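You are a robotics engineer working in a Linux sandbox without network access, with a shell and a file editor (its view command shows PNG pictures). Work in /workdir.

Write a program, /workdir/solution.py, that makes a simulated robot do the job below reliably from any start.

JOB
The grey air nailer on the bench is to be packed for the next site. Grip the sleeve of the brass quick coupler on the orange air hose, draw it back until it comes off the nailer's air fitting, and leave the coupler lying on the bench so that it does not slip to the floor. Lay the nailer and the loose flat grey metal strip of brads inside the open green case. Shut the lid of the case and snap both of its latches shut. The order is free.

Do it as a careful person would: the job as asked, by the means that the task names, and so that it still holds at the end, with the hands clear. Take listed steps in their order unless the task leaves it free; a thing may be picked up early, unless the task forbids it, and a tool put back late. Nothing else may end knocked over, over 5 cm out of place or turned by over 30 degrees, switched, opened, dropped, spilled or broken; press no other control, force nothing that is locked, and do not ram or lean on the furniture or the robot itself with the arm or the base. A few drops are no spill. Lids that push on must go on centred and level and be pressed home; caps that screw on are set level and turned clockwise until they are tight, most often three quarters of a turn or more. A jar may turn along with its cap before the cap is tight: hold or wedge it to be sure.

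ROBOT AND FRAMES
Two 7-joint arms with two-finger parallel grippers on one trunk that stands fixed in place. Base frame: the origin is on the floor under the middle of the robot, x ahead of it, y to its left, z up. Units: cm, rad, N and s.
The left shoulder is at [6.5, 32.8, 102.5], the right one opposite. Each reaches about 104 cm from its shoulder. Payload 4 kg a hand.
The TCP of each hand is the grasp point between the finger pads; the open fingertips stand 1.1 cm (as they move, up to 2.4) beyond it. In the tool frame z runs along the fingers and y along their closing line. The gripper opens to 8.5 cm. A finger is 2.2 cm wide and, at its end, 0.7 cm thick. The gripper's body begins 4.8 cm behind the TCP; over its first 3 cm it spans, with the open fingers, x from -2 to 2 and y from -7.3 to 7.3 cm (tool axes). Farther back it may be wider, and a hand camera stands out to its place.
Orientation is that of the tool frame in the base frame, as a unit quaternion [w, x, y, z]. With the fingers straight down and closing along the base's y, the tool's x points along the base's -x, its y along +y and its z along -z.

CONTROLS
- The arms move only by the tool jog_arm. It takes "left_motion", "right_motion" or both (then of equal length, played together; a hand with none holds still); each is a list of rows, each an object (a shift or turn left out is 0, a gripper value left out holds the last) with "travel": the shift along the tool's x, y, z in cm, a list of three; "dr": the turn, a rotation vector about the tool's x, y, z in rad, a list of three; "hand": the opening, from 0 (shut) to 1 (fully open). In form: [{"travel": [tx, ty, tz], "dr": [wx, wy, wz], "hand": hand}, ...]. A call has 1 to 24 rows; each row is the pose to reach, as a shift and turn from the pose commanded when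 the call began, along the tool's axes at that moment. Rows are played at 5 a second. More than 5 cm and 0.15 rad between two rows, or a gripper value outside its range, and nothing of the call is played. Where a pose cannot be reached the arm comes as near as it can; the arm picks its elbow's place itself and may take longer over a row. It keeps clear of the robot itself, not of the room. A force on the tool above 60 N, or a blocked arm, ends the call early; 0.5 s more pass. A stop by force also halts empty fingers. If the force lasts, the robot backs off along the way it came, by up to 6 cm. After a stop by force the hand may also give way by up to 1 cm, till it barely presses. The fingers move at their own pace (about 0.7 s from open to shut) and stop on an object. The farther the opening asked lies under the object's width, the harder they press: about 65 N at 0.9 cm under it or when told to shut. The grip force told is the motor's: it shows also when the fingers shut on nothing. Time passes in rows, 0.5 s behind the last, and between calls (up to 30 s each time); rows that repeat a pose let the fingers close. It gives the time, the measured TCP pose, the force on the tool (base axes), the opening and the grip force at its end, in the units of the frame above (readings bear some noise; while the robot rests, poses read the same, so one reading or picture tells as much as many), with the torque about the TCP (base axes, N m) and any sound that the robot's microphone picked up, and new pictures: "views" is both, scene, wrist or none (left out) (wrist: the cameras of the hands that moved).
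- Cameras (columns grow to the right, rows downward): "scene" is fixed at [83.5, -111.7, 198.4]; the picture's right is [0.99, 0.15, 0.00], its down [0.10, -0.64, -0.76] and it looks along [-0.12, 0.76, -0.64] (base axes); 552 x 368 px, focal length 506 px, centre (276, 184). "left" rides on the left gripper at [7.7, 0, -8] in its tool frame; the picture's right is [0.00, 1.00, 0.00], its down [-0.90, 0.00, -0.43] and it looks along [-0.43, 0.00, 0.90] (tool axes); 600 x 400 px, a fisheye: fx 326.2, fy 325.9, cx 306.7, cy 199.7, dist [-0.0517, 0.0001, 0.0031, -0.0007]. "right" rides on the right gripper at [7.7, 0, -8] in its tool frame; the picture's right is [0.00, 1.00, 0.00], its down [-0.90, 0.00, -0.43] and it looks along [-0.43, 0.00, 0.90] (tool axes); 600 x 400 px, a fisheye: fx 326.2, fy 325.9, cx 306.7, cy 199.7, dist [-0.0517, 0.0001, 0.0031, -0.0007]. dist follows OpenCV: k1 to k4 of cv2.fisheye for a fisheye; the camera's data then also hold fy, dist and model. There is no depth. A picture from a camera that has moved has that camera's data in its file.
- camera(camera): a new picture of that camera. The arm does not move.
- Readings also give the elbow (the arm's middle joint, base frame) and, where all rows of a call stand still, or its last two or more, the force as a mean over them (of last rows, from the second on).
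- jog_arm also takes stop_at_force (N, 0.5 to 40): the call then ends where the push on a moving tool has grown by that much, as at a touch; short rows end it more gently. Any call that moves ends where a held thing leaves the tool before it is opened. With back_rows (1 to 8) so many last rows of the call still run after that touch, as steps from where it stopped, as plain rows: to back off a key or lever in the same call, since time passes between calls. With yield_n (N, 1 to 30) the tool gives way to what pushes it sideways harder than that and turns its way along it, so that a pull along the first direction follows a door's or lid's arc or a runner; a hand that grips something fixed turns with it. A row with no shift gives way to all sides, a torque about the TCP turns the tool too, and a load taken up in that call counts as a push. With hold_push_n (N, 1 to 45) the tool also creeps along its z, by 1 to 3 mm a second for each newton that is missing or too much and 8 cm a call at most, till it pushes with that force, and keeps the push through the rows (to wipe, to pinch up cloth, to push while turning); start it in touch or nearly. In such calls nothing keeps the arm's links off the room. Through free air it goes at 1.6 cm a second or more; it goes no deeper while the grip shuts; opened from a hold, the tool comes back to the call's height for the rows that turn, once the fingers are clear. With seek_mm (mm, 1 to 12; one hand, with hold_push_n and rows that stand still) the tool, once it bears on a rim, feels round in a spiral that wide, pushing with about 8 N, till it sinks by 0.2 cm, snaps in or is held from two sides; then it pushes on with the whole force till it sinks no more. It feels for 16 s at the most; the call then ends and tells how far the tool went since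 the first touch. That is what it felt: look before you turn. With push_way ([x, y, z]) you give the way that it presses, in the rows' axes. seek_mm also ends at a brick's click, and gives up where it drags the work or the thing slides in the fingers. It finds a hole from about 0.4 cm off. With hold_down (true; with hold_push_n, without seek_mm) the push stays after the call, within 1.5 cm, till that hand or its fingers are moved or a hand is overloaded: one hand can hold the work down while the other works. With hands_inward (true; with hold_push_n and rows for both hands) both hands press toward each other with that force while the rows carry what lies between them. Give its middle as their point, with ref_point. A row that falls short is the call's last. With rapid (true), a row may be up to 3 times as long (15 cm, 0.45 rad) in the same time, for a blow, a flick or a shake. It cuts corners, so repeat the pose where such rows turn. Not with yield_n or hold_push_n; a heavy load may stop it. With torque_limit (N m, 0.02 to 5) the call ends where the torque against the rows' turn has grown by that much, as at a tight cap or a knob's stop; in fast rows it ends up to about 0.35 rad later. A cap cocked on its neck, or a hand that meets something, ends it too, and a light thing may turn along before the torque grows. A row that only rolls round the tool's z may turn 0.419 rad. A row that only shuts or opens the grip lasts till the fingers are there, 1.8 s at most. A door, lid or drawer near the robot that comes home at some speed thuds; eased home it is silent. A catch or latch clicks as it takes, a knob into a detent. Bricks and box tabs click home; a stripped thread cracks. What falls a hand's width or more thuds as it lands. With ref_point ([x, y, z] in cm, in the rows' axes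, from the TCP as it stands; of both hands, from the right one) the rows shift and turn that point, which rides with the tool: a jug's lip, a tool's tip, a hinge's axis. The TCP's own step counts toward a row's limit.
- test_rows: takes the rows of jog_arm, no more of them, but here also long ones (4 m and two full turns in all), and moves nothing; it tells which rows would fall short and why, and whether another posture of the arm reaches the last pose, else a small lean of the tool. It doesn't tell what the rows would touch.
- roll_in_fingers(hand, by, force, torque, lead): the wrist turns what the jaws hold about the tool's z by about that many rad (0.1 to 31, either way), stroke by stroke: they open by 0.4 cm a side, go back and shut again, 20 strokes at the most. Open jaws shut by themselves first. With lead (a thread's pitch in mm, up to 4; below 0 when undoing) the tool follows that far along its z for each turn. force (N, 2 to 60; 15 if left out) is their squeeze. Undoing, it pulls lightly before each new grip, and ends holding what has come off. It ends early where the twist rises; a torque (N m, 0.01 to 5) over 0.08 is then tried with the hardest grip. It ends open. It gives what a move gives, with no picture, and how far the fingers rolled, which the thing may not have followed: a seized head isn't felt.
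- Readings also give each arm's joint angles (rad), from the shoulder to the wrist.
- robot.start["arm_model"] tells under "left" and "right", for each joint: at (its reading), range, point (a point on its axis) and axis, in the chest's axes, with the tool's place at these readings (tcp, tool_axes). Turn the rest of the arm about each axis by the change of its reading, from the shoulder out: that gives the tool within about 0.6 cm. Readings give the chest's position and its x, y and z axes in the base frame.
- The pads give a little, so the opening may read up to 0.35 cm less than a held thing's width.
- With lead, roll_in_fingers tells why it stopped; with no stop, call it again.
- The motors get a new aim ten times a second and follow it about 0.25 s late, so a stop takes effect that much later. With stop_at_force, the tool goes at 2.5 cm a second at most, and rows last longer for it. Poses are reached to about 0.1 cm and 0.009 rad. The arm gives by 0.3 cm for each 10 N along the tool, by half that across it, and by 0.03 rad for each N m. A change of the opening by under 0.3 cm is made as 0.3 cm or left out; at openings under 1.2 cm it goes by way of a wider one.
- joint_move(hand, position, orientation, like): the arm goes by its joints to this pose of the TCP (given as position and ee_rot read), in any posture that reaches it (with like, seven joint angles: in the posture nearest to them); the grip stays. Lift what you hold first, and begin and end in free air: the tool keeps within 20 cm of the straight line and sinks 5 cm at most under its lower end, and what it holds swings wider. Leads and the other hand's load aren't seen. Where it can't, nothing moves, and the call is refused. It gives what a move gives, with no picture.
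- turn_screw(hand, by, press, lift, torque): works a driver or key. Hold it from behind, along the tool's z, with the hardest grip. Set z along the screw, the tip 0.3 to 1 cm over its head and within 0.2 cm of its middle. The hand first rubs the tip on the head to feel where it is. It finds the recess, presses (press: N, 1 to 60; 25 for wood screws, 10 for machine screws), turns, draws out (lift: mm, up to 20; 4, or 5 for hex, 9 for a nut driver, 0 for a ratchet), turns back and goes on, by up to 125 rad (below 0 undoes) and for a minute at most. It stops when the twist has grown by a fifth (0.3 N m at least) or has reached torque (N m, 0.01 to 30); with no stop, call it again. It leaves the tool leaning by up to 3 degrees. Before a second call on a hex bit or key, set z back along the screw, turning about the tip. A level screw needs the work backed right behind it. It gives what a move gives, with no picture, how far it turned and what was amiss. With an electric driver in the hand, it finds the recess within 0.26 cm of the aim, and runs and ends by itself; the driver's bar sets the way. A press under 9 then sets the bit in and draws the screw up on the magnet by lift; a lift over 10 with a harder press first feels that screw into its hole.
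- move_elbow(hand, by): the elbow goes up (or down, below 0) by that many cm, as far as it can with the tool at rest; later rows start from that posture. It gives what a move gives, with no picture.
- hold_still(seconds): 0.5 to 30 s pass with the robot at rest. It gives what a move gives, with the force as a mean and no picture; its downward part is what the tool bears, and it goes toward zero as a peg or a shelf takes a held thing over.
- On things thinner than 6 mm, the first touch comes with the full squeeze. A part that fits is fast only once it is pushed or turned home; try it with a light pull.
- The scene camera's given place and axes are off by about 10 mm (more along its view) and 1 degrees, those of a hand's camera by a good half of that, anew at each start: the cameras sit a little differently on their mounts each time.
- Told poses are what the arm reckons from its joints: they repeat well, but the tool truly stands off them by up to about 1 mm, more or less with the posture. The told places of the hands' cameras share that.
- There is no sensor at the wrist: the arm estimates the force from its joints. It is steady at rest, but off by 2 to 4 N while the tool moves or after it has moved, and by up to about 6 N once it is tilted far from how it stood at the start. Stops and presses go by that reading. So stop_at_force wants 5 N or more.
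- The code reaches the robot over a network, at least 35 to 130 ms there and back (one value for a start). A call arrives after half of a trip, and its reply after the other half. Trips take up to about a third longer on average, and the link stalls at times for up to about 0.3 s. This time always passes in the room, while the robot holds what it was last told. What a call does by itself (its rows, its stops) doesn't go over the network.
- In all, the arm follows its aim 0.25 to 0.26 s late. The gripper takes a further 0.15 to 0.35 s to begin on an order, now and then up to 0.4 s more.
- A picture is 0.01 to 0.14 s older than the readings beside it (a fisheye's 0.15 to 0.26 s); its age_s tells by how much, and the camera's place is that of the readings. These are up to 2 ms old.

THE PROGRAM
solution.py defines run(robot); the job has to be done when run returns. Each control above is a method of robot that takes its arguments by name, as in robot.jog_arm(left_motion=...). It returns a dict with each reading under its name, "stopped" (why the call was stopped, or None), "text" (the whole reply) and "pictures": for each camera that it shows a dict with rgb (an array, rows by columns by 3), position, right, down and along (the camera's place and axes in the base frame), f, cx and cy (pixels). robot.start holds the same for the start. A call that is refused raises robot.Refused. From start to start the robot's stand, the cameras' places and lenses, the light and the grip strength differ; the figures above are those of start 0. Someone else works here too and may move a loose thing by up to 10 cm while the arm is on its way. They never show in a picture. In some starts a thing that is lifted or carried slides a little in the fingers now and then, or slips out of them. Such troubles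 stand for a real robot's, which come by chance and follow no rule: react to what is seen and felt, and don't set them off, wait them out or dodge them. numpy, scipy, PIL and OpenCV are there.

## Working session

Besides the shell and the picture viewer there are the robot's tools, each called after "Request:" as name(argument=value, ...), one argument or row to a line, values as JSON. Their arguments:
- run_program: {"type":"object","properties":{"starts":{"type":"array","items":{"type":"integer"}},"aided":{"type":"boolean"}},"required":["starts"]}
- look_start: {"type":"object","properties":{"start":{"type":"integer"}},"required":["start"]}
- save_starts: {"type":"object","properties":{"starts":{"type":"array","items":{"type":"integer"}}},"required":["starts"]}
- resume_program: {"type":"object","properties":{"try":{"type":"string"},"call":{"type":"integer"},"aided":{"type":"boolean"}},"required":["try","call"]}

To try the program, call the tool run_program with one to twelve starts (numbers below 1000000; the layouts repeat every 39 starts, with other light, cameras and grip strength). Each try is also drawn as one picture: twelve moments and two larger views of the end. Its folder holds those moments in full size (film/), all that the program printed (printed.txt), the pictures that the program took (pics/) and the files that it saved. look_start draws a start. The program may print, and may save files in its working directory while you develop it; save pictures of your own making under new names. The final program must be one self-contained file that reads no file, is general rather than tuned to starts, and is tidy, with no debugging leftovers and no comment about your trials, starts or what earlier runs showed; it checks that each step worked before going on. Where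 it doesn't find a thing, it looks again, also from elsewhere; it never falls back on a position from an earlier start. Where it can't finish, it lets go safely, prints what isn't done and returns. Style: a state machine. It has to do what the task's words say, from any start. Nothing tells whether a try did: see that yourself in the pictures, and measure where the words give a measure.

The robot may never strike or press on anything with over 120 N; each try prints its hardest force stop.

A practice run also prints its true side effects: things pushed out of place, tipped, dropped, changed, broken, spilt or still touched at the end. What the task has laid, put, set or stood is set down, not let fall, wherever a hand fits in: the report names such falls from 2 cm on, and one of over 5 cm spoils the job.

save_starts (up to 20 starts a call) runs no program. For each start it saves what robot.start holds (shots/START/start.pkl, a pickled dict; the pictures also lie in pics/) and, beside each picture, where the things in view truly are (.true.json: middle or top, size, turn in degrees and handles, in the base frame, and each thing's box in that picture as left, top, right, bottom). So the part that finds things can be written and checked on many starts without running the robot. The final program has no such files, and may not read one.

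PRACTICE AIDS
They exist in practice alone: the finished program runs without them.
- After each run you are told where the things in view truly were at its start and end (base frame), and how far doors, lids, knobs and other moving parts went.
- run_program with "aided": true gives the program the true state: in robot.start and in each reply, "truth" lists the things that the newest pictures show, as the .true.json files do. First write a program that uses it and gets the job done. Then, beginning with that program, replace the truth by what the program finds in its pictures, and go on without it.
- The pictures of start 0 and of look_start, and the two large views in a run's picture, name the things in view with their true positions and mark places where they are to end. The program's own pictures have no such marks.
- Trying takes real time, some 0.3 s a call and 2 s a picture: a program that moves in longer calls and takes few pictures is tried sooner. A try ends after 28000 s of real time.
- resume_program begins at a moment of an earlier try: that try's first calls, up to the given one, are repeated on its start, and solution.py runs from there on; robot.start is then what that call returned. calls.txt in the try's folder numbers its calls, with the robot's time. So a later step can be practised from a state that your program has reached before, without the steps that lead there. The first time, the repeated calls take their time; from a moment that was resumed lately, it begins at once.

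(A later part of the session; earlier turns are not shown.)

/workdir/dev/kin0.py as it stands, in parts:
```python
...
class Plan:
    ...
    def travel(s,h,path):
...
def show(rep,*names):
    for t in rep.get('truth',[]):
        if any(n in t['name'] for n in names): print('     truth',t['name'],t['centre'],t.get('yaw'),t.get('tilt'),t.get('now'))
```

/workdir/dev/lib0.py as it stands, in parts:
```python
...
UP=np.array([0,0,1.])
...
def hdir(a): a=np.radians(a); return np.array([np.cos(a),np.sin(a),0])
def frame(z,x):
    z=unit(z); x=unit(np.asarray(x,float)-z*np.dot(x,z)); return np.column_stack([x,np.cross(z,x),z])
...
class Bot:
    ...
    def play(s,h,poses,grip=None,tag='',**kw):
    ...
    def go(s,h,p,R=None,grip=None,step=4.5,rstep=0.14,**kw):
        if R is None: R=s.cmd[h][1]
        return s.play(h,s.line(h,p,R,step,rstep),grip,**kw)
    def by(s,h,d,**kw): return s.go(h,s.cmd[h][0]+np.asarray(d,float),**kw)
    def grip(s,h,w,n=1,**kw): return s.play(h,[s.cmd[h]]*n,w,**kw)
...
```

```bash
cd /workdir; cat dev/kin0.py; cat dev/geo.py; cat dev/mont.py; cat dev/pr.sh
```

```text
def skew(a): return np.array([[0,-a[2],a[1]],[a[2],0,-a[0]],[-a[1],a[0],0.]])
class Kin:
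    def __init__(s,start,h):
        m=start['arm_model'][h]; C=np.array(start['chest axes'],float).T; o=np.array(start['chest position'],float)
        s.at=np.array(m['at']); s.lo,s.hi=np.array(m['range']).T
        s.pt=np.array(m['point'])@C.T+o; s.ax=np.array([unit(a) for a in m['axis']])@C.T
        s.p0=C@np.array(m['tcp'])+o; s.R0=Rot.from_matrix(C@np.array(m['tool_axes']).T).as_matrix()
        s.K=np.array([skew(a) for a in s.ax]); s.K2=s.K@s.K
    def fk(s,Q):
        Q=np.atleast_2d(Q); n=len(Q); d=Q-s.at
        R=np.tile(np.eye(3),(n,1,1)); t=np.zeros((n,3)); P=np.empty((n,7,3)); A=np.empty((n,7,3))
        for j in range(7):
            P[:,j]=R@s.pt[j]+t; A[:,j]=R@s.ax[j]
            R=R@(np.eye(3)+np.sin(d[:,j,None,None])*s.K[j]+(1-np.cos(d[:,j,None,None]))*s.K2[j])
            t=P[:,j]-R@s.pt[j]
        return R@s.p0+t,R@s.R0,P,A
    def ik(s,Q,p,R,iters,L=20.):
        Q=np.atleast_2d(Q).copy()
        for i in range(iters+1):
            tp,tR,P,A=s.fk(Q)
            e=np.hstack([(p-tp)/L,Rot.from_matrix(R@tR.transpose(0,2,1)).as_rotvec()])
            err=np.linalg.norm(e,axis=1)
            if i==iters: break
            J=np.concatenate([np.cross(A,tp[:,None]-P)/L,A],2).transpose(0,2,1)
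            e*=np.minimum(1,0.6/np.maximum(err,1e-9))[:,None]
            Q+=(J.transpose(0,2,1)@np.linalg.solve(J@J.transpose(0,2,1)+0.002*np.eye(6),e[...,None]))[...,0]
            Q=np.clip(Q,s.lo,s.hi)
        return Q,err
    def balls(s,Q):
        tp,tR,P,A=s.fk(Q); f=np.array([.2,.4,.6,.8,1])[None,:,None]
        arm=np.concatenate([P[:,1,None]+f*(P[:,3]-P[:,1])[:,None],P[:,3,None]+f*(P[:,5]-P[:,3])[:,None]],1)
        return np.concatenate([arm,tp[:,None]+HB[:,:3]@tR.transpose(0,2,1)],1)
HB=np.array([[0,0,-24,5],[0,0,-18,5],[0,0,-12,4.5],[6,0,-16,4.5],[7.7,0,-9,2.8],[0,4.5,-5,3],[0,-4.5,-5,3],[0,4.6,0,1.5],[0,-4.6,0,1.5]])
RAD=np.r_[[5.5]*5,[5]*5,HB[:,3]]
def boxd(X,c,R,half):
    q=np.abs((X-c)@R)-half
    return np.linalg.norm(np.maximum(q,0),axis=-1)+np.minimum(q.max(-1),0)
class Plan:
    def __init__(s,b):
        s.b=b; s.kin={h:Kin(b.r.start,h) for h in ('left','right')}; s.boxes=[]; s.rng=np.random.default_rng(0); s.bench=90
    def q(s,h): return np.array(s.b.last[h+'_joint angles'])
    def clear(s,h,Q,qo=None):
        X=s.kin[h].balls(Q); o='left' if h=='right' else 'right'
        Y=s.kin[o].balls(s.q(o) if qo is None else qo)[0]
        d=X[...,2]-s.bench
        for c,R,half in s.boxes: d=np.minimum(d,boxd(X,c,R,half))
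        d=np.minimum(d,np.hypot(X[...,0]+3,X[...,1])-5)
        d=np.minimum(d,(np.linalg.norm(X[:,:,None]-Y,axis=-1)-RAD).min(-1))
        d[:,8:]=np.minimum(d[:,8:],boxd(X[:,8:],s.kin[h].pt[1]-[0,0,5],np.eye(3),np.array([5,5,12.])))
        return d-RAD
    def posture(s,h,path,n=160,verbose=True):
        k=s.kin[h]; q0=s.q(h)
        Q=s.rng.uniform(k.lo,k.hi,(n,7))*0.85; Q[:,3]=1.4; Q[0]=q0
        Q[1:,5]=1.2; Q[1:,0]*=0.5; Q[1:,2]*=0.5; Q[1:,4]*=0.5; Q,e=k.ik(Q,*path[0],40); Q=Q[(e<0.003)&(Q[:,5]>0)]
        if not len(Q): return None,1e9
        S=Q.copy(); cost=np.zeros(len(Q)); worst=np.zeros(len(Q)); marg=np.full(len(Q),9.); clr=np.full(len(Q),99.); prev=path[0]; mv=np.zeros(len(Q)); elb=np.zeros(len(Q))
        for p,R in path:
            for pp,RR in s.b.line(h,p,R,6,0.2,start=prev):
                N,e=k.ik(Q,pp,RR,4); mv=np.maximum(mv,np.abs(N-Q).max(1)); Q=N; worst=np.maximum(worst,e)
                marg=np.minimum(marg,np.minimum(Q-k.lo,k.hi-Q).min(1)); clr=np.minimum(clr,s.clear(h,Q)[:,:11].min(1))
            prev=(p,R)
        sw=np.abs(S[:,2])+0.5*np.abs(S[:,0])
        cost=200*worst+20*np.maximum(0.5-marg,0)+0.6*np.maximum(10-clr,0)+5*np.maximum(mv-0.4,0)+0.15*np.abs(S-q0).sum(1)+0.5*sw
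        i=np.argmin(cost)
        if verbose: print(f'   posture {h} q={S[i]} cost={cost[i]:.1f} err={worst[i]:.3f} marg={marg[i]:.2f} clr={clr[i]:.1f} mv={mv[i]:.2f} end={Q[i]}')
        return S[i],cost[i]
    def seg_clear(s,h,a,b,n=25):
        f=np.linspace(0,1,n)[:,None]; return s.clear(h,a+f*(b-a)).min()
    def route(s,h,q1):
        q0=s.q(h); k=s.kin[h]
        need=min(6,s.clear(h,q0).min()-0.5,s.clear(h,q1).min()-0.5)
        if s.seg_clear(h,q0,q1)>=need: return [q1]
        V=np.clip((q0+q1)/2+s.rng.normal(0,0.5,(300,7)),k.lo+.05,k.hi-.05)
        V=V[np.argsort(np.linalg.norm(V-(q0+q1)/2,axis=1))]
        for v in V:
            if s.seg_clear(h,q0,v)>=need and s.seg_clear(h,v,q1)>=need: return [v,q1]
        return None
    def travel(s,h,path):
        q1,c=s.posture(h,path); k=s.kin[h]; R=s.route(h,q1); print('   route',R)
        a=s.q(h)
        for b in R:
            n=1
            while True:
                f=np.linspace(0,1,8*n+1)[:,None]; tp=k.fk(a+f*(b-a))[0]; ok=True
                for i in range(n):
                    T=tp[8*i:8*i+9]; Ln=np.linspace(T[0],T[-1],9)
                    if np.linalg.norm(T-Ln,axis=1).max()>12 or T[:,2].min()<min(T[0,2],T[-1,2])-3: ok=False
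                if ok: break
                n+=1
            for i in range(1,n+1):
                q=a+(b-a)*i/n; tp,tR,_,_=k.fk(q)
                if b is R[-1] and i==n: s.b.jmove(h,*path[0],like=q)
                else: s.b.jmove(h,tp[0],tR[0],like=q)
                print('      wanted',q)
            a=b
def world(b,pl):
    T=b.r.start
    c=thing(T,'sanding case'); a=c['yaw']; ex=hdir(a); ey=hdir(a+90)
    piv=np.array(c['centre'])+15.88*ey; piv[2]=90
    C=np.column_stack([ex,ey,UP])
    L=C@rv([-np.radians(100),0,0])
    pl.boxes=[(piv+C@[0,-15.5,5],C,np.array([18,16.5,5])),(piv+[0,0,8.6]+L@[0,-14,0.5],L,np.array([18,14.7,1.]))]
    n=thing(T,'brad nailer'); v=hdir(n['yaw']); u=hdir(n['yaw']-90); N=np.column_stack([u,v,UP]); no=np.array(n['centre'])-4*v+2.9*u
    pl.boxes.append((no+N@[-3,4,0],N,np.array([10,9,3.])))
    pl.boxes.append((piv+C@[0,30,50],C,np.array([40,18,60.])))
    return piv,C,a,no,N,n['yaw']-90
def show(rep,*names):
    for t in rep.get('truth',[]):
        if any(n in t['name'] for n in names): print('     truth',t['name'],t['centre'],t.get('yaw'),t.get('tilt'),t.get('now'))
import json,numpy as np,cv2
from PIL import Image
np.set_printoptions(precision=2,suppress=True,linewidth=200)
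def load(path):
    c=json.load(open(path.replace('.png','.json'))); c['rgb']=np.array(Image.open(path).convert('RGB'))
    for k in ('position','right','down','along'): c[k]=np.array(c[k],float)
    return c
def proj(c,P):
    R=np.array([c['right'],c['down'],c['along']]); X=(np.asarray(P,float)-c['position'])@R.T
    if c.get('model')=='fisheye':
        r=np.hypot(X[...,0],X[...,1]); th=np.arctan2(r,X[...,2]); k=c['dist']
        td=th*(1+k[0]*th**2+k[1]*th**4+k[2]*th**6+k[3]*th**8); s=td/np.maximum(r,1e-9)
        return np.stack([c['cx']+c['f']*X[...,0]*s,c['cy']+c['fy']*X[...,1]*s],-1)
    return np.stack([c['cx']+c['f']*X[...,0]/X[...,2],c['cy']+c['f']*X[...,1]/X[...,2]],-1)
def ray(c,uv):
    uv=np.asarray(uv,float); x=(uv[...,0]-c['cx'])/c['f']; y=(uv[...,1]-c['cy'])/c.get('fy',c['f'])
    if c.get('model')=='fisheye':
        td=np.hypot(x,y); th=td.copy(); k=c['dist']
        for _ in range(8): th=td/(1+k[0]*th**2+k[1]*th**4+k[2]*th**6+k[3]*th**8)
        s=np.sin(th)/np.maximum(td,1e-9); d=np.stack([x*s,y*s,np.cos(th)],-1)
    else: d=np.stack([x,y,np.ones_like(x)],-1)
    d=d@np.array([c['right'],c['down'],c['along']]); return d/np.linalg.norm(d,axis=-1,keepdims=True)
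def onz(c,uv,z):
    d=ray(c,uv); return c['position']+d*((z-c['position'][2])/d[...,2])[...,None]
def tri(obs):
    A=np.zeros((3,3)); b=np.zeros(3)
    for c,uv in obs:
        d=ray(c,uv); M=np.eye(3)-np.outer(d,d); A+=M; b+=M@c['position']
    P=np.linalg.solve(A,b); return P,[np.linalg.norm(proj(c,P)-uv) for c,uv in obs]
def plane_view(c,o,ex,ey,xr,yr,res=20,grid=True):
    xs=np.arange(xr[0],xr[1],1/res); ys=np.arange(yr[1],yr[0],-1/res)
    P=np.asarray(o,float)+xs[None,:,None]*np.asarray(ex,float)+ys[:,None,None]*np.asarray(ey,float)
    uv=proj(c,P).astype(np.float32); im=cv2.remap(c['rgb'],uv[...,0],uv[...,1],cv2.INTER_CUBIC)
    if grid:
        for x in range(int(np.ceil(xr[0])),int(xr[1])+1):
            for y in range(int(np.ceil(yr[0])),int(yr[1])+1):
                u,v=int(round((x-xr[0])*res)),int(round((yr[1]-y)*res))
                cv2.circle(im,(u,v),2 if x%5==0 and y%5==0 else 1,(255,0,0) if x%5==0 and y%5==0 else (0,255,255),-1)
            if x%5==0: cv2.putText(im,str(x),(int((x-xr[0])*res),12),0,0.45,(255,0,0),1)
        for y in range(int(np.ceil(yr[0])),int(yr[1])+1):
            if y%5==0: cv2.putText(im,str(y),(2,int((yr[1]-y)*res)),0,0.45,(255,0,0),1)
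    return im
import sys
from PIL import Image,ImageDraw
out=sys.argv[1]; cols=int(sys.argv[2]); sc=float(sys.argv[3]); fs=sys.argv[4:]
ims=[Image.open(f).convert('RGB') for f in fs]
w=int(max(i.width for i in ims)*sc); h=int(max(i.height for i in ims)*sc)
W=Image.new('RGB',(w*cols,h*((len(ims)+cols-1)//cols)))
for k,(f,i) in enumerate(zip(fs,ims)):
    i=i.resize((int(i.width*sc),int(i.height*sc)),Image.LANCZOS); ImageDraw.Draw(i).text((5,5),f.split('/')[-1] if len(set(x.rsplit('/',2)[0] for x in fs))==1 else f[-40:],fill='red')
    W.paste(i,(w*(k%cols),h*(k//cols)))
W.save(out)
#!/bin/bash
d=${1:-$(ls -d runs/* | tail -1)}
sed -E 's/ q=\[[^]]*\]//; s/stop=None//' $d/printed.txt | cut -c1-${2:-200}
```

```bash
cd /workdir; cat dev/e5.py; echo ------; cat dev/e6.py; echo -----; cat dev/e1.py
```

```text
def run(robot):
    b=Bot(robot); pl=Plan(b); piv,C,ca,no,N,ua=world(b,pl); u=N[:,0]; v=N[:,1]; h='right'
    st=thing(robot.start,'brad strip'); sp=np.array(st['centre']); sp[2]=90
    R0=down(0); R1=down(90); mid=sp+[0,4,0]
    pl.travel(h,[(sp+10*UP,R0),(sp+2.3*UP,R0),(mid+2.3*UP,R1)])
    b.go(h,sp+3.3*UP,R0,grip=6.0,views='wrist')
    b.go(h,sp+1.0*UP,R0,stop_at_force=5)
    b.by(h,-0.25*UP)
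    z=b.cmd[h][0][2]
    r=b.go(h,[29,-3,z],R0,step=1,views='wrist'); show(r,'strip')
    r=b.go(h,[30,-1,z],down(45),step=1,rstep=0.07,views='wrist'); show(r,'strip')
    r=b.go(h,[30,-1,z],down(90),step=1,rstep=0.07,views='wrist'); show(r,'strip')
    b.by(h,3*UP)
    r=b.go(h,[20,-1,95],down(90),grip=0,views='wrist')
    st=thing(r,'brad strip'); sp=np.array(st['centre']); sp[2]=90
    b.go(h,[20,-1,91.4],stop_at_force=6)
    r=b.go(h,[25,-1,91.4],stop_at_force=6)
    edge=r['right_position'][0]+0.7; print('edge',edge)
    b.by(h,[-1,0,0]); b.by(h,4*UP)
    b.go(h,sp+[1.5,0,3.6],down(90),grip=3)
    b.by(h,-2*UP,stop_at_force=5); b.by(h,-0.25*UP); z=b.cmd[h][0][2]
    r=b.go(h,[edge+1.8+1.5,sp[1],z],step=1,views='wrist'); show(r,'strip')
    r=b.by(h,4*UP,views='wrist'); show(r,'strip')
    st=thing(r,'brad strip'); sp=np.array(st['centre']); sp[2]=90
    r=b.go(h,sp+[-3.4,0,5],down(0),grip=5,views='wrist')
    b.go(h,sp+[-3.4,0,1.5],stop_at_force=6)
    r=b.grip(h,2.9,views='wrist'); show(r,'strip')
    r=b.by(h,1.5*UP,views='wrist'); show(r,'strip')
    r=b.by(h,[7,0,0]); show(r,'strip')
    r=b.by(h,10*UP,views='wrist'); show(r,'strip')
    Rd=down(ca+90); drop=piv+C@[-10,-19,2.8]
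    r=b.go(h,drop+10*UP,Rd,views='wrist'); show(r,'strip')
    b.go(h,drop+1.5*UP,Rd)
    r=b.go(h,drop-1*UP,Rd,stop_at_force=5,views='wrist'); show(r,'strip')
    b.grip(h,4.2)
    r=b.by(h,14*UP,views='both'); show(r,'strip')
    hinge=piv+8.6*UP
    def lid(a,phi,dl,r=27.9,off=0.85,deep=1.0):
        L=C@rv([-np.radians(a),0,0]); M=C@rv([-np.radians(a+dl),0,0]); f=np.radians(phi)
        z=M@[np.sin(f),np.cos(f),0]; x=M@[np.cos(f),-np.sin(f),0]; R=frame(z,x)
        return hinge+L@[0,-r,off]-deep*z,R
    P=lambda a:lid(a,40*a/100+10,30-0.45*a)
    p,R=P(100)
    pl.travel(h,[(p-6*R[:,2],R),(p,R),P(70),P(40),P(0)])
    b.grip(h,3.0,views='both')
    r=b.go(h,p,R,stop_at_force=8,views='both'); show(r,'case')
    for a in (92,84,76,68,60,66,50,40,30,20,10,5,0):
        r=b.go(h,*P(a),step=2,views='wrist'); show(r,'case lid')
    r=b.by(h,-0.7*UP,views='both'); show(r,'case')
    r=b.by(h,-6*C[:,1],views='both'); show(r,'case')
------
def run(robot):
    b=Bot(robot); pl=Plan(b); h='right'
    ca=-72; C=np.column_stack([hdir(ca),hdir(ca+90),UP]); piv=np.array([54.6,-54.9,90]); ex,ey=C[:,0],C[:,1]
    pl.boxes=[(piv+C@[0,-15.5,5],C,np.array([18,16.5,5])),(np.array([40.5,-21,93]),np.eye(3),np.array([10,10,3.]))]
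    r=b.by(h,-6*ey+0.0*UP,views='wrist'); show(r,'case')
    b.by(h,12*UP,views='wrist')
    def edge(x,y,z,tilt=55):
        t=np.radians(tilt); zz=C@[0,np.sin(t),-np.cos(t)]; R=frame(zz,UP)
        return piv+C@[x,y,z]-2.4*zz-1.1*R[:,0],R
    def arc(x,el,r=5.3): return edge(x,-27-r*np.cos(np.radians(el)),5.5+r*np.sin(np.radians(el)))
    X=-10.8
    pl.travel(h,[edge(X,-37,14),edge(X,-37,4),arc(X,-10),arc(X,90),edge(-X,-37,4)])
    b.grip(h,0,views='wrist')
    b.go(h,*edge(X,-37,4),views='wrist')
    hp=piv+C@[-11,-10,9.8]; d=unit([hp[0]-6.5,hp[1]-32.8,0]); zz=d*np.sin(np.radians(50))-UP*np.cos(np.radians(50)); Rl=frame(zz,UP)
    tcp=hp-2.4*zz+1.1*Rl[:,0]
    pl.travel('left',[(tcp+8*UP,Rl),(tcp,Rl)])
    b.grip('left',0,views='both')
    b.go('left',tcp-1*UP,stop_at_force=8)
    b.by('left',-0.7*UP)
    for el in (-10,10,30,50,40,60,65,70,73,76,79,82,85,88,91,94):
        r=b.go(h,*arc(X,el),views='wrist'); show(r,'latch'); print('      el',el,'F',C.T@r['right_force'],'L',C.T@r['left_force'],'p',C.T@(r['right_position']-b.cmd[h][0]))
    r=b.by(h,-6*ey,views='both'); show(r,'case')
    X=10.8
    b.go(h,*edge(X,-37,10)); b.go(h,*edge(X,-37,4))
    for el in (-10,10,30,50,60,65,70,73,76,79,82,85,88,91,94):
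        r=b.go(h,*arc(X,el),views='wrist'); show(r,'latch'); print('      el',el,'F',C.T@r['right_force'],'L',C.T@r['left_force'],'p',C.T@(r['right_position']-b.cmd[h][0]))
    r=b.by(h,-6*ey,views='both'); show(r,'case')
-----
def run(robot):
    b=Bot(robot)
    print(type(robot.start.get('truth')), str(robot.start.get('truth'))[:600])
    h='right'
    b.go(h,[44,-20,108],down(180),views='wrist')
    b.go(h,[46,-9,103],down(180),views='wrist')
    b.go(h,[33,-7,100],down(180),views='wrist')
    b.go(h,[33,-7,100],down(180),grip=4,views='wrist')
    b.go(h,[33,-7,100],down(180),grip=0,views='wrist')
    b.go(h,[33,-7,113],down(180),grip=8.5)
    b.go(h,[36,-58,125],down(198),views='wrist')
    b.go(h,[24,-54,108],down(198),views='wrist')
    b.go(h,[24,-54,108],down(108),views='wrist')
    b.go(h,[20,-62,104],down(108,30),views='wrist')
    b.go(h,[30,-60,125],down(198,0))
    rep=b.go(h,[45,-58,128],down(198,35),views='both')
    print(rep.keys()); print(rep['text'])
```

```bash
cd /workdir; python3 dev/mont.py view/m.png 2 1.5 shots/0/pics/000_scene.png shots/1/pics/000_scene.png shots/2/pics/000_scene.png shots/4/pics/000_scene.png; cat shots/0/pics/000_scene.true.json | head -c 5000
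```

```text
{"time_s": 0.0, "things": [{"name": "air hose coupler", "centre": [44.6, 25.4, 93.0], "size": [2.2, 2.1, 4.5], "yaw": -135.0, "tilt": 90, "foot_top_z": [92.0, 94.0], "box": [227, 155, 235, 162]}, {"name": "brad nailer", "centre": [50.5, 13.9, 93.0], "size": [18.0, 6.0, 20.2], "yaw": -135.0, "tilt": 90, "foot_top_z": [90.0, 96.0], "handles": [[51.3, 18.7, 93.0]], "box": [207, 158, 280, 208]}, {"name": "sanding case", "centre": [77.3, -14.4, 94.2], "size": [36.0, 31.3, 8.5], "yaw": -27.0, "tilt": 0, "foot_top_z": [90.0, 98.5], "box": [241, 189, 401, 319]}, {"name": "brad strip", "centre": [32.5, 15.6, 90.1], "size": [10.0, 3.2, 0.2], "yaw": 135.0, "tilt": 0, "foot_top_z": [90.0, 90.2], "box": [180, 172, 203, 191]}, {"name": "sanding case lid", "centre": [85.8, 2.4, 111.7], "handles": [[87.1, 4.8, 125.7]], "moves": "turns", "axis": [-0.89, 0.45, 0.0], "pivot": [84.5, -0.2, 98.6], "now": 100.0, "shut_open": [0.0, 100.0], "box": [295, 108, 428, 236]}, {"name": "sanding case latch", "centre": [61.3, -21.9, 95.7], "handles": [[60.3, -23.9, 96.4]], "moves": "turns", "axis": [0.89, -0.45, 0.0], "pivot": [62.6, -19.3, 95.5], "now": 70.0, "shut_open": [0.0, 70.0], "box": [241, 254, 264, 272]}, {"name": "sanding case latch", "centre": [80.6, -31.7, 95.7], "handles": [[79.6, -33.7, 96.4]], "moves": "turns", "axis": [0.89, -0.45, 0.0], "pivot": [81.9, -29.1, 95.5], "now": 70.0, "shut_open": [0.0, 70.0], "box": [309, 292, 332, 312]}, {"name": "nailer magazine cover", "centre": [44.9, 10.5, 93.8], "handles": [[43.6, 11.9, 94.7]], "moves": "slides", "axis": [-0.71, 0.71, 0.0], "now": 0.0, "shut_open": [0.0, 12.5], "box": [208, 175, 240, 201]}, {"name": "nailer trigger", "centre": [52.7, 12.7, 93.0], "handles": [[52.2, 12.2, 93.0]], "moves": "slides", "axis": [0.71, 0.71, 0.0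], "now": -0.0, "shut_open": [0.0, 0.7]}, {"name": "driver bit", "centre": [71.6, 34.6, 121.5], "size": [5.0, 0.8, 0.7], "yaw": 43.0, "tilt": 0, "foot_top_z": [121.2, 121.9], "box": [310, 77, 324, 83]}, {"name": "driver bit", "centre": [74.5, 30.6, 121.5], "size": [5.0, 0.8, 0.7], "yaw": 42.0, "tilt": 0, "foot_top_z": [121.2, 121.9], "box": [318, 84, 332, 89]}, {"name": "nailer safety nose", "centre": [48.8, 2.1, 93.0], "moves": "slides", "axis": [0.71, 0.71, 0.0], "now": -0.0, "shut_open": [0.0, 0.7]}, {"name": "driver bit", "centre": [79.0, 26.2, 121.5], "size": [5.0, 0.8, 0.7], "yaw": 21.0, "tilt": 0, "foot_top_z": [121.2, 121.9], "box": [330, 93, 346, 97]}]}
```

View /workdir/view/m.png

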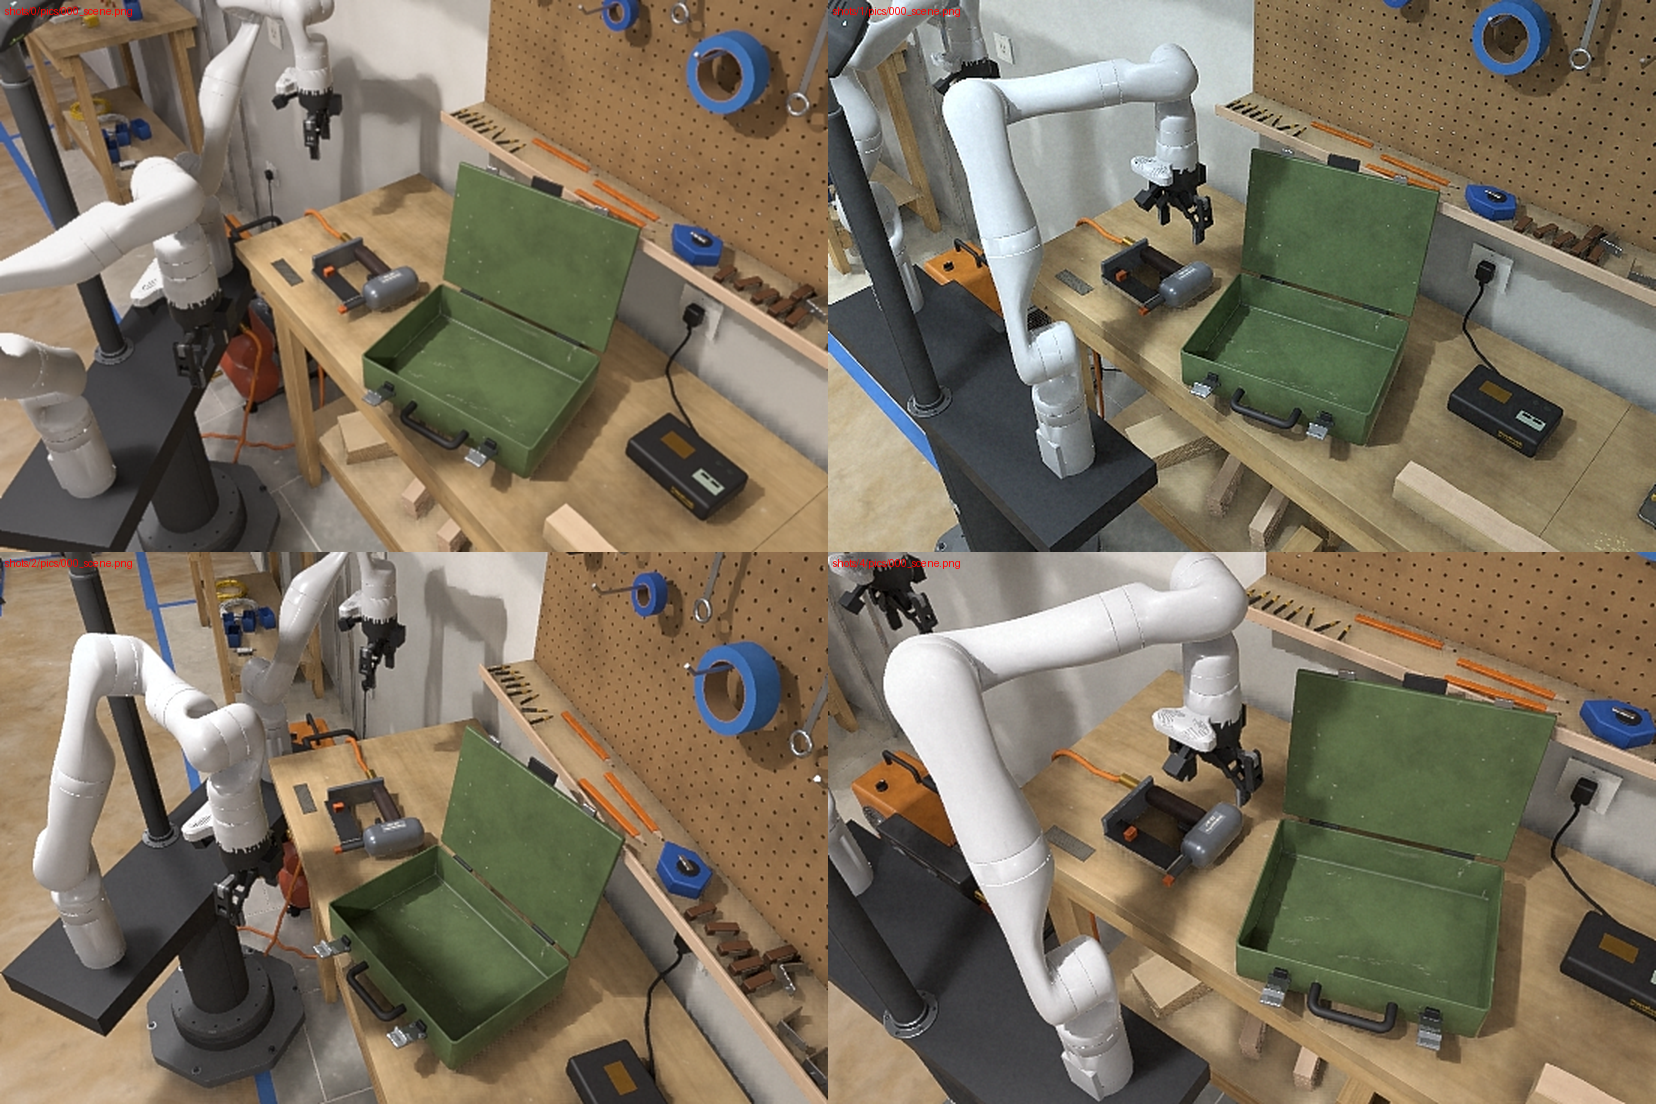

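```bash
cd /workdir; ls runs/010_start1/pics | grep png | tr '\n' ' '; dev/pr.sh runs/010_start1 180 | grep -v "^\[" | head -80
```

```text
060_right.png 061_right.png 062_right.png 065_right.png 066_right.png 072_left.png 072_scene.png 076_right.png 077_right.png 078_right.png 079_right.png 080_right.png 081_right.png 082_right.png 084_right.png 085_right.png 086_right.png 087_right.png 088_right.png 089_right.png 090_right.png 091_right.png 093_right.png 094_right.png 094_scene.png 097_right.png 098_right.png 099_right.png 100_right.png 101_right.png 103_right.png 104_right.png 105_right.png 106_right.png 107_right.png 108_right.png 109_right.png 110_right.png 111_right.png 113_right.png 114_right.png 114_scene.png      truth sanding case [39.5, -59.8, 94.2] -72.0 0 None
     truth sanding case lid [41.9, -59.0, 99.2] None None -0.0
     truth sanding case latch [22.9, -53.9, 95.7] None None 70.0
     truth sanding case latch [29.6, -74.4, 95.7] None None 70.0
   posture right cost=5.7 err=0.000 marg=0.27 clr=10.0 mv=0.17 end=[ 0.73 -1.22  1.78  1.54  0.22  1.21  1.55]
   route [array([ 0.15, -1.01,  1.42,  2.02,  0.04,  1.26,  1.49])]
      wanted [ 0.15 -1.01  1.42  2.02  0.04  1.26  1.49]
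   posture left cost=1.8 err=0.000 marg=0.68 clr=11.8 mv=0.12 end=[ 1.15  0.89 -0.01  0.91 -0.    0.47  0.01]
   route [array([ 1.15,  0.86, -0.  ,  0.71, -0.  ,  0.7 ,  0.01])]
      wanted [-0.86  0.09 -0.95  1.28 -0.19  1.31 -1.8 ]
      wanted [ 0.14  0.48 -0.48  1.   -0.1   1.01 -0.89]
      wanted [ 1.15  0.86 -0.    0.71 -0.    0.7   0.01]
     truth sanding case latch [22.9, -53.9, 95.7] None None 70.0
     truth sanding case latch [29.6, -74.4, 95.7] None None 70.0
      el -10 F [ 0.63  0.   -0.7 ] L [0.85 0.35 5.3 ] p [-0.09  0.11 -0.01]
     truth sanding case latch [22.9, -53.8, 95.9] None None 65.6
     truth sanding case latch [29.6, -74.4, 95.7] None None 70.0
      el 10 F [ 1.17  0.04 -1.  ] L [0.95 0.32 5.2 ] p [0.01 0.02 0.05]
     truth sanding case latch [23.2, -53.8, 96.8] None None 47.3
     truth sanding case latch [29.6, -74.4, 95.7] None None 70.0
      el 30 F [ 0.5   0.26 -0.8 ] L [0.95 0.32 5.3 ] p [-0.04  0.05  0.02]
     truth sanding case latch [23.7, -53.6, 97.6] None None 28.2
     truth sanding case latch [29.6, -74.4, 95.7] None None 70.0
      el 50 F [-0.29  0.41 -1.2 ] L [0.73 0.29 5.1 ] p [-0.06 -0.01 -0.01]
     truth sanding case latch [23.7, -53.6, 97.6] None None 28.2
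     truth sanding case latch [29.6, -74.4, 95.7] None None 70.0
      el 40 F [ 0.49 -1.42 -0.1 ] L [0.85 0.35 5.2 ] p [-0.05  0.04  0.03]
     truth sanding case latch [24.1, -53.5, 97.9] None None 17.5
     truth sanding case latch [29.6, -74.4, 95.7] None None 70.0
      el 60 F [0.44 0.38 0.3 ] L [1.17 0.36 5.3 ] p [-0.02  0.07 -0.01]
     truth sanding case latch [24.3, -53.4, 98.0] None None 13.1
     truth sanding case latch [29.6, -74.4, 95.7] None None 70.0
      el 65 F [0.19 0.25 0.5 ] L [0.73 0.29 5.2 ] p [ 0.    0.04 -0.03]
     truth sanding case latch [24.7, -53.3, 98.2] None None 4.4
     truth sanding case latch [29.6, -74.4, 95.7] None None 70.0
      el 70 F [-0.54 -0.04  0.  ] L [0.88 0.45 5.1 ] p [-0.03  0.06  0.02]
     truth sanding case latch [24.7, -53.3, 98.2] None None 4.4
     truth sanding case latch [29.6, -74.4, 95.7] None None 70.0
      el 73 F [0.13 0.06 0.  ] L [0.98 0.42 5.2 ] p [-0.04 -0.01  0.04]
     truth sanding case latch [24.7, -53.3, 98.2] None None 4.0
     truth sanding case latch [29.6, -74.4, 95.7] None None 70.0
      el 76 F [-0.13 -3.64 -0.5 ] L [0.91 0.54 5.1 ] p [-0.01 -0.12 -0.03]
     truth sanding case latch [25.0, -53.1, 98.2] None None 4.0
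     truth sanding case latch [29.7, -74.3, 95.7] None None 70.0
      el 79 F [-0.54 -3.61  0.  ] L [1.53 2.45 5.3 ] p [-0.01 -0.13 -0.03]
     truth sanding case latch [25.2, -53.0, 98.2] None None 3.8
     truth sanding case latch [29.9, -74.2, 95.7] None None 70.0
      el 82 F [ 0.01 -5.79  0.2 ] L [0.52 2.57 4.7 ] p [-0.01 -0.17 -0.02]
     truth sanding case latch [25.4, -53.0, 98.2] None None 3.8
     truth sanding case latch [30.0, -74.1, 95.7] None None 70.0
      el 85 F [-0.26 -6.96 -0.3 ] L [0.3  2.53 5.2 ] p [-0.01 -0.2  -0.04]
     truth sanding case latch [25.6, -52.8, 98.2] None None 3.7
     truth sanding case latch [30.2, -74.0, 95.7] None None 70.0
      el 88 F [-0.9  -6.33 -0.7 ] L [0.67 3.36 4.7 ] p [-0.05 -0.19 -0.04]
     truth sanding case latch [25.9, -52.7, 98.2] None None 3.7
     truth sanding case latch [30.3, -73.9, 95.7] None None 70.0
      el 91 F [-0.52 -6.14 -0.2 ] L [1.14 3.52 4.4 ] p [-0.06 -0.17 -0.03]
     truth sanding case latch [26.1, -52.6, 98.2] None None 3.7
     truth sanding case latch [30.5, -73.9, 95.7] None None 70.0
      el 94 F [-0.46 -6.26 -0.3 ] L [1.11 3.42 4.4 ] p [-0.07 -0.22 -0.  ]
     truth sanding case [40.8, -59.5, 94.2] -73.0 0 None
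     truth sanding case lid [43.2, -58.8, 99.2] None None -0.0
     truth sanding case latch [26.1, -52.6, 98.2] None None 4.4
     truth sanding case latch [30.5, -73.9, 95.7] None None 70.0
     truth sanding case latch [26.1, -52.6, 98.2] None None 4.4
     truth sanding case latch [30.5, -73.9, 95.7] None None 70.0
      el -10 F [-0.63  0.31 -1.  ] L [-0.08  2.66  4.5 ] p [-0.03  0.03 -0.01]
     truth sanding case latch [26.1, -52.6, 98.2] None None 4.4
     truth sanding case latch [30.5, -73.9, 95.7] None None 70.0
      el 10 F [-0.54  0.91  0.  ] L [0.04 3.04 4.5 ] p [-0.04 -0.03  0.04]
     truth sanding case latch [26.1, -52.6, 98.2] None None 4.4
     truth sanding case latch [30.5, -73.9, 95.7] None None 70.0
      el 30 F [1.2  0.45 0.  ] L [-0.59  3.03  4.8 ] p [-0.05  0.01  0.09]
     truth sanding case latch [26.1, -52.6, 98.2] None None 4.4
     truth sanding case latch [30.5, -73.9, 95.7] None None 70.0
      el 50 F [-0.35  0.53 -0.6 ] L [0.01 2.94 4.5 ] p [-0.02  0.03  0.  ]
     truth sanding case latch [26.1, -52.6, 98.2] None None 4.4
     truth sanding case latch [30.5, -73.9, 95.7] None None 70.0
      el 60 F [ 0.73 -0.34  0.  ] L [-0.31  2.94  4.6 ] p [-0.01  0.08  0.02]
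     truth sanding case latch [26.1, -52.6, 98.2] None None 4.4
```

```bash
cd /workdir; ls runs/010_start1/film runs/008_start1/film; cat runs/008_start1/calls.txt | tail -12; cat shots/0/pics/000_right.json
```

```text
runs/008_start1/film:
00_0s.png
01_8s.png
02_19s.png
03_25s.png
04_37s.png
05_45s.png
06_58s.png
07_59s.png
08_68s.png
09_74s.png
10_79s.png
11_79s.png

runs/010_start1/film:
00_76s.png
01_85s.png
02_91s.png
03_98s.png
04_100s.png
05_105s.png
06_116s.png
07_118s.png
08_125s.png
09_132s.png
10_133s.png
11_133s.png
37 66.2 s jog_arm
38 67.2 s jog_arm
39 68.1 s jog_arm
40 70.2 s jog_arm
41 71.4 s jog_arm
42 72.5 s jog_arm
43 73.7 s jog_arm
44 74.8 s jog_arm
45 75.8 s jog_arm
46 77.5 s jog_arm
47 78.2 s jog_arm
48 79.2 s jog_arm
{"position": [29.74, -33.5, 120.92], "right": [-0.0001, 1.0, -0.0009], "down": [0.9026, 0.0004, 0.4307], "along": [0.4307, -0.0008, -0.9026], "f": 326.2, "cx": 306.7, "cy": 199.7, "fy": 325.9, "dist": [-0.0517, 0.0001, 0.0031, -0.0007], "model": "fisheye", "age_s": 0.207}
```

```bash
cd /workdir; P=runs/010_start1/pics; python3 dev/mont.py view/m.png 3 1.0 $P/060_right.png $P/061_right.png $P/062_right.png $P/065_right.png $P/079_right.png $P/084_right.png $P/094_right.png $P/114_right.png $P/114_scene.png
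```

```text
(no output)
```

View /workdir/view/m.png

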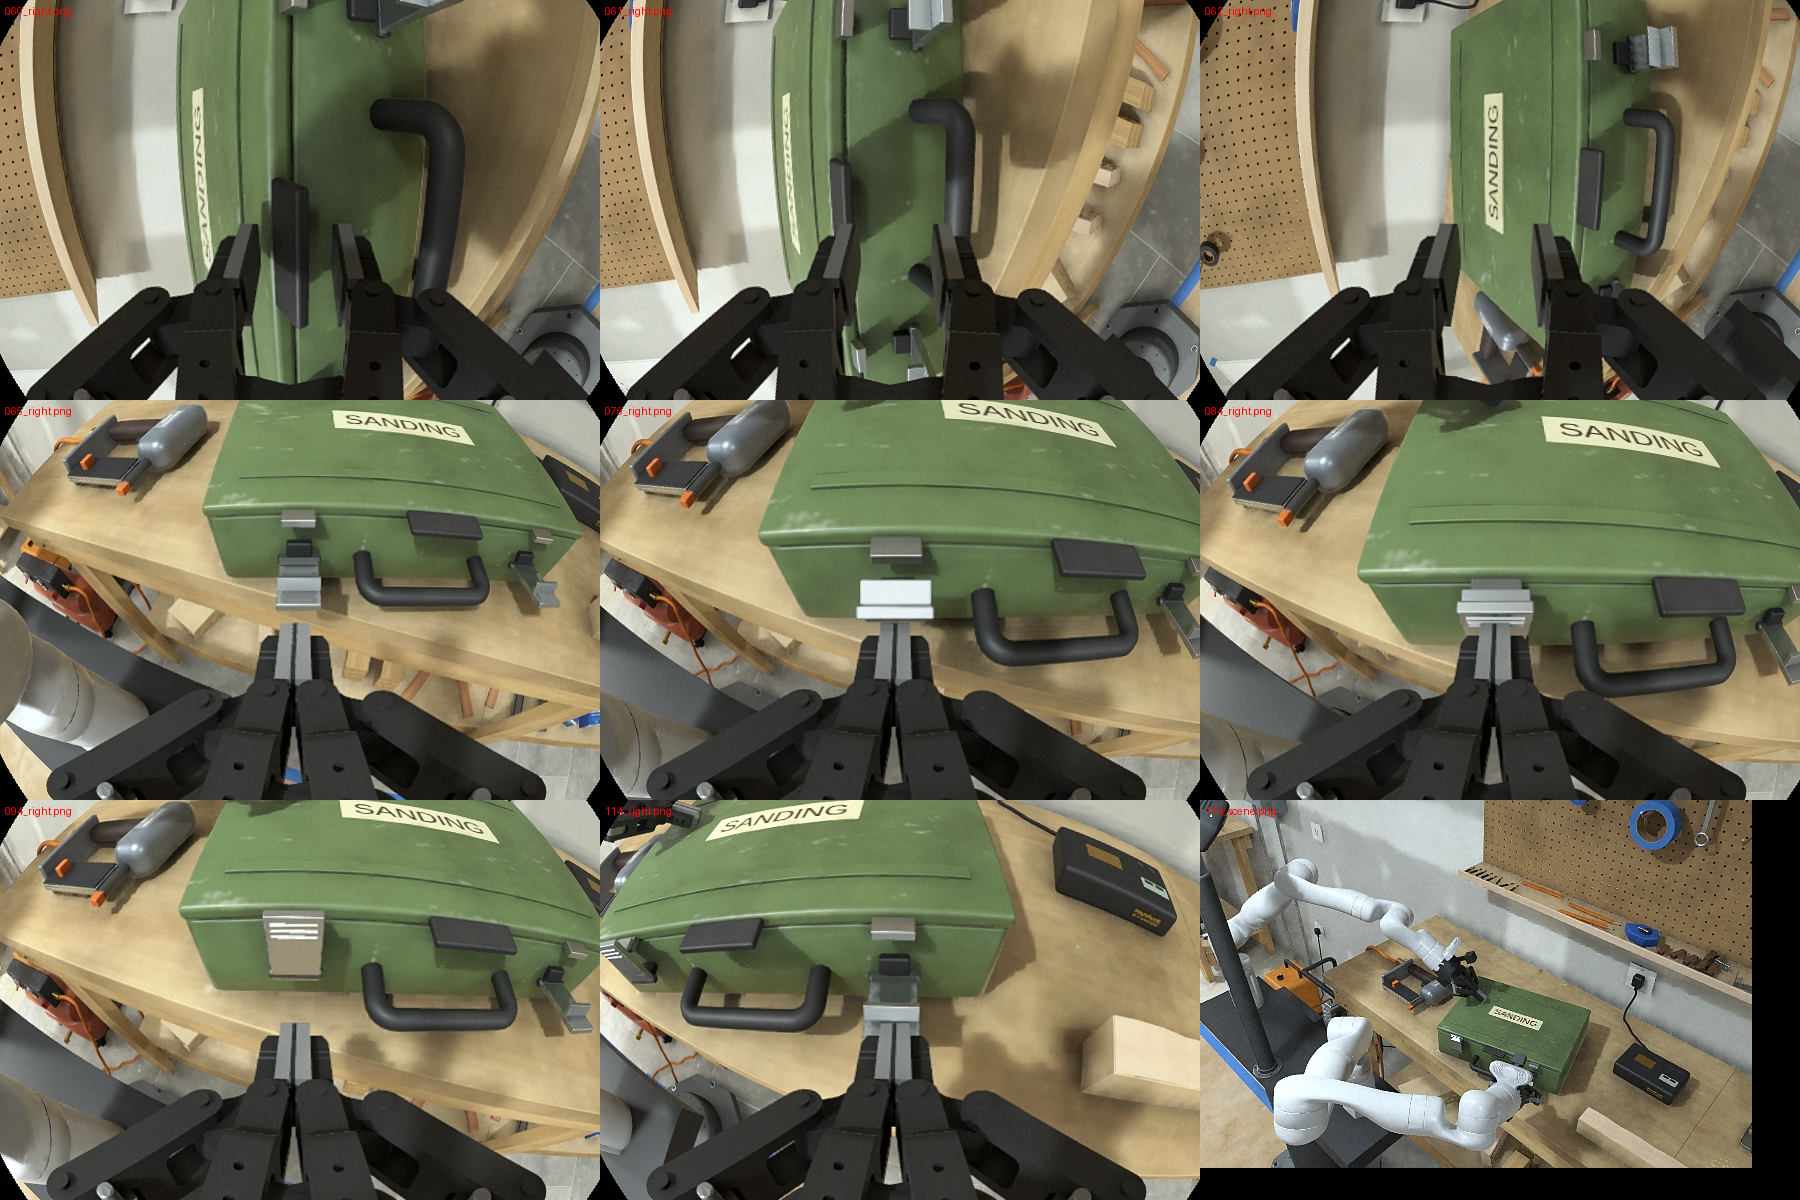

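```bash
cd /workdir; cat > dev/e7.py <<'EOF'
def run(robot):
    b=Bot(robot); pl=Plan(b); h='right'
    ca=-72; C=np.column_stack([hdir(ca),hdir(ca+90),UP]); piv=np.array([54.6,-54.9,90]); ex,ey=C[:,0],C[:,1]
    pl.boxes=[(piv+C@[0,-15.5,5],C,np.array([18,16.5,5])),(np.array([40.5,-21,93]),np.eye(3),np.array([10,10,3.]))]
    r=b.by(h,-6*ey+0.0*UP)
    b.by(h,12*UP)
    def edge(x,y,z,tilt=55):
        t=np.radians(tilt); zz=C@[0,np.sin(t),-np.cos(t)]; R=frame(zz,UP)
        return piv+C@[x,y,z]-2.4*zz-1.1*R[:,0],R
    def arc(x,el,r=5.3): return edge(x,-27-r*np.cos(np.radians(el)),5.5+r*np.sin(np.radians(el)))
    X=-10.8
    pl.travel(h,[edge(X,-37,14),edge(X,-37,4),arc(X,-10),arc(X,90),edge(-X,-37,4)])
    b.grip(h,0)
    for X in (-10.8,10.8):
        b.go(h,*edge(X,-37,14))
        b.go(h,*edge(X,-37,4))
        r=b.play(h,[arc(X,el) for el in (-10,5,20,35,50,60,66,71)],views='wrist'); show(r,'latch')
        b.go(h,*edge(X,-37,14))
    R=frame(-UP,-ex)
    def pin(x,z,w=5): return piv+C@[x,-29.3+w/2,z],R
    pl.travel(h,[pin(10.8,18),pin(10.8,12),pin(-10.8,12)])
    for X in (10.8,-10.8):
        b.go(h,*pin(X,18),grip=5,views='wrist')
        b.go(h,*pin(X,13),views='wrist')
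        r=b.go(h,*pin(X,10),stop_at_force=6)
        for k in range(4):
            f=r['right_force'][2]
            r=b.by(h,-UP*np.clip((30-f)/40,-0.3,0.4))
            if abs(r['right_force'][2]-30)<4: break
        for w in (4.6,4.2,3.8,3.4,3.0,2.6):
            r=b.grip(h,w,views='wrist'); show(r,'latch'); print('      w',w,'F',C.T@r['right_force'])
            if 'click' in r['text']: break
        b.grip(h,w+0.5)
        r=b.go(h,*pin(X,18),views='wrist'); show(r,'case')
    b.go(h,*pin(X,25),views='both')
EOF
cat dev/lib0.py dev/kin0.py dev/e7.py > solution.py
```

```text
(no output)
```

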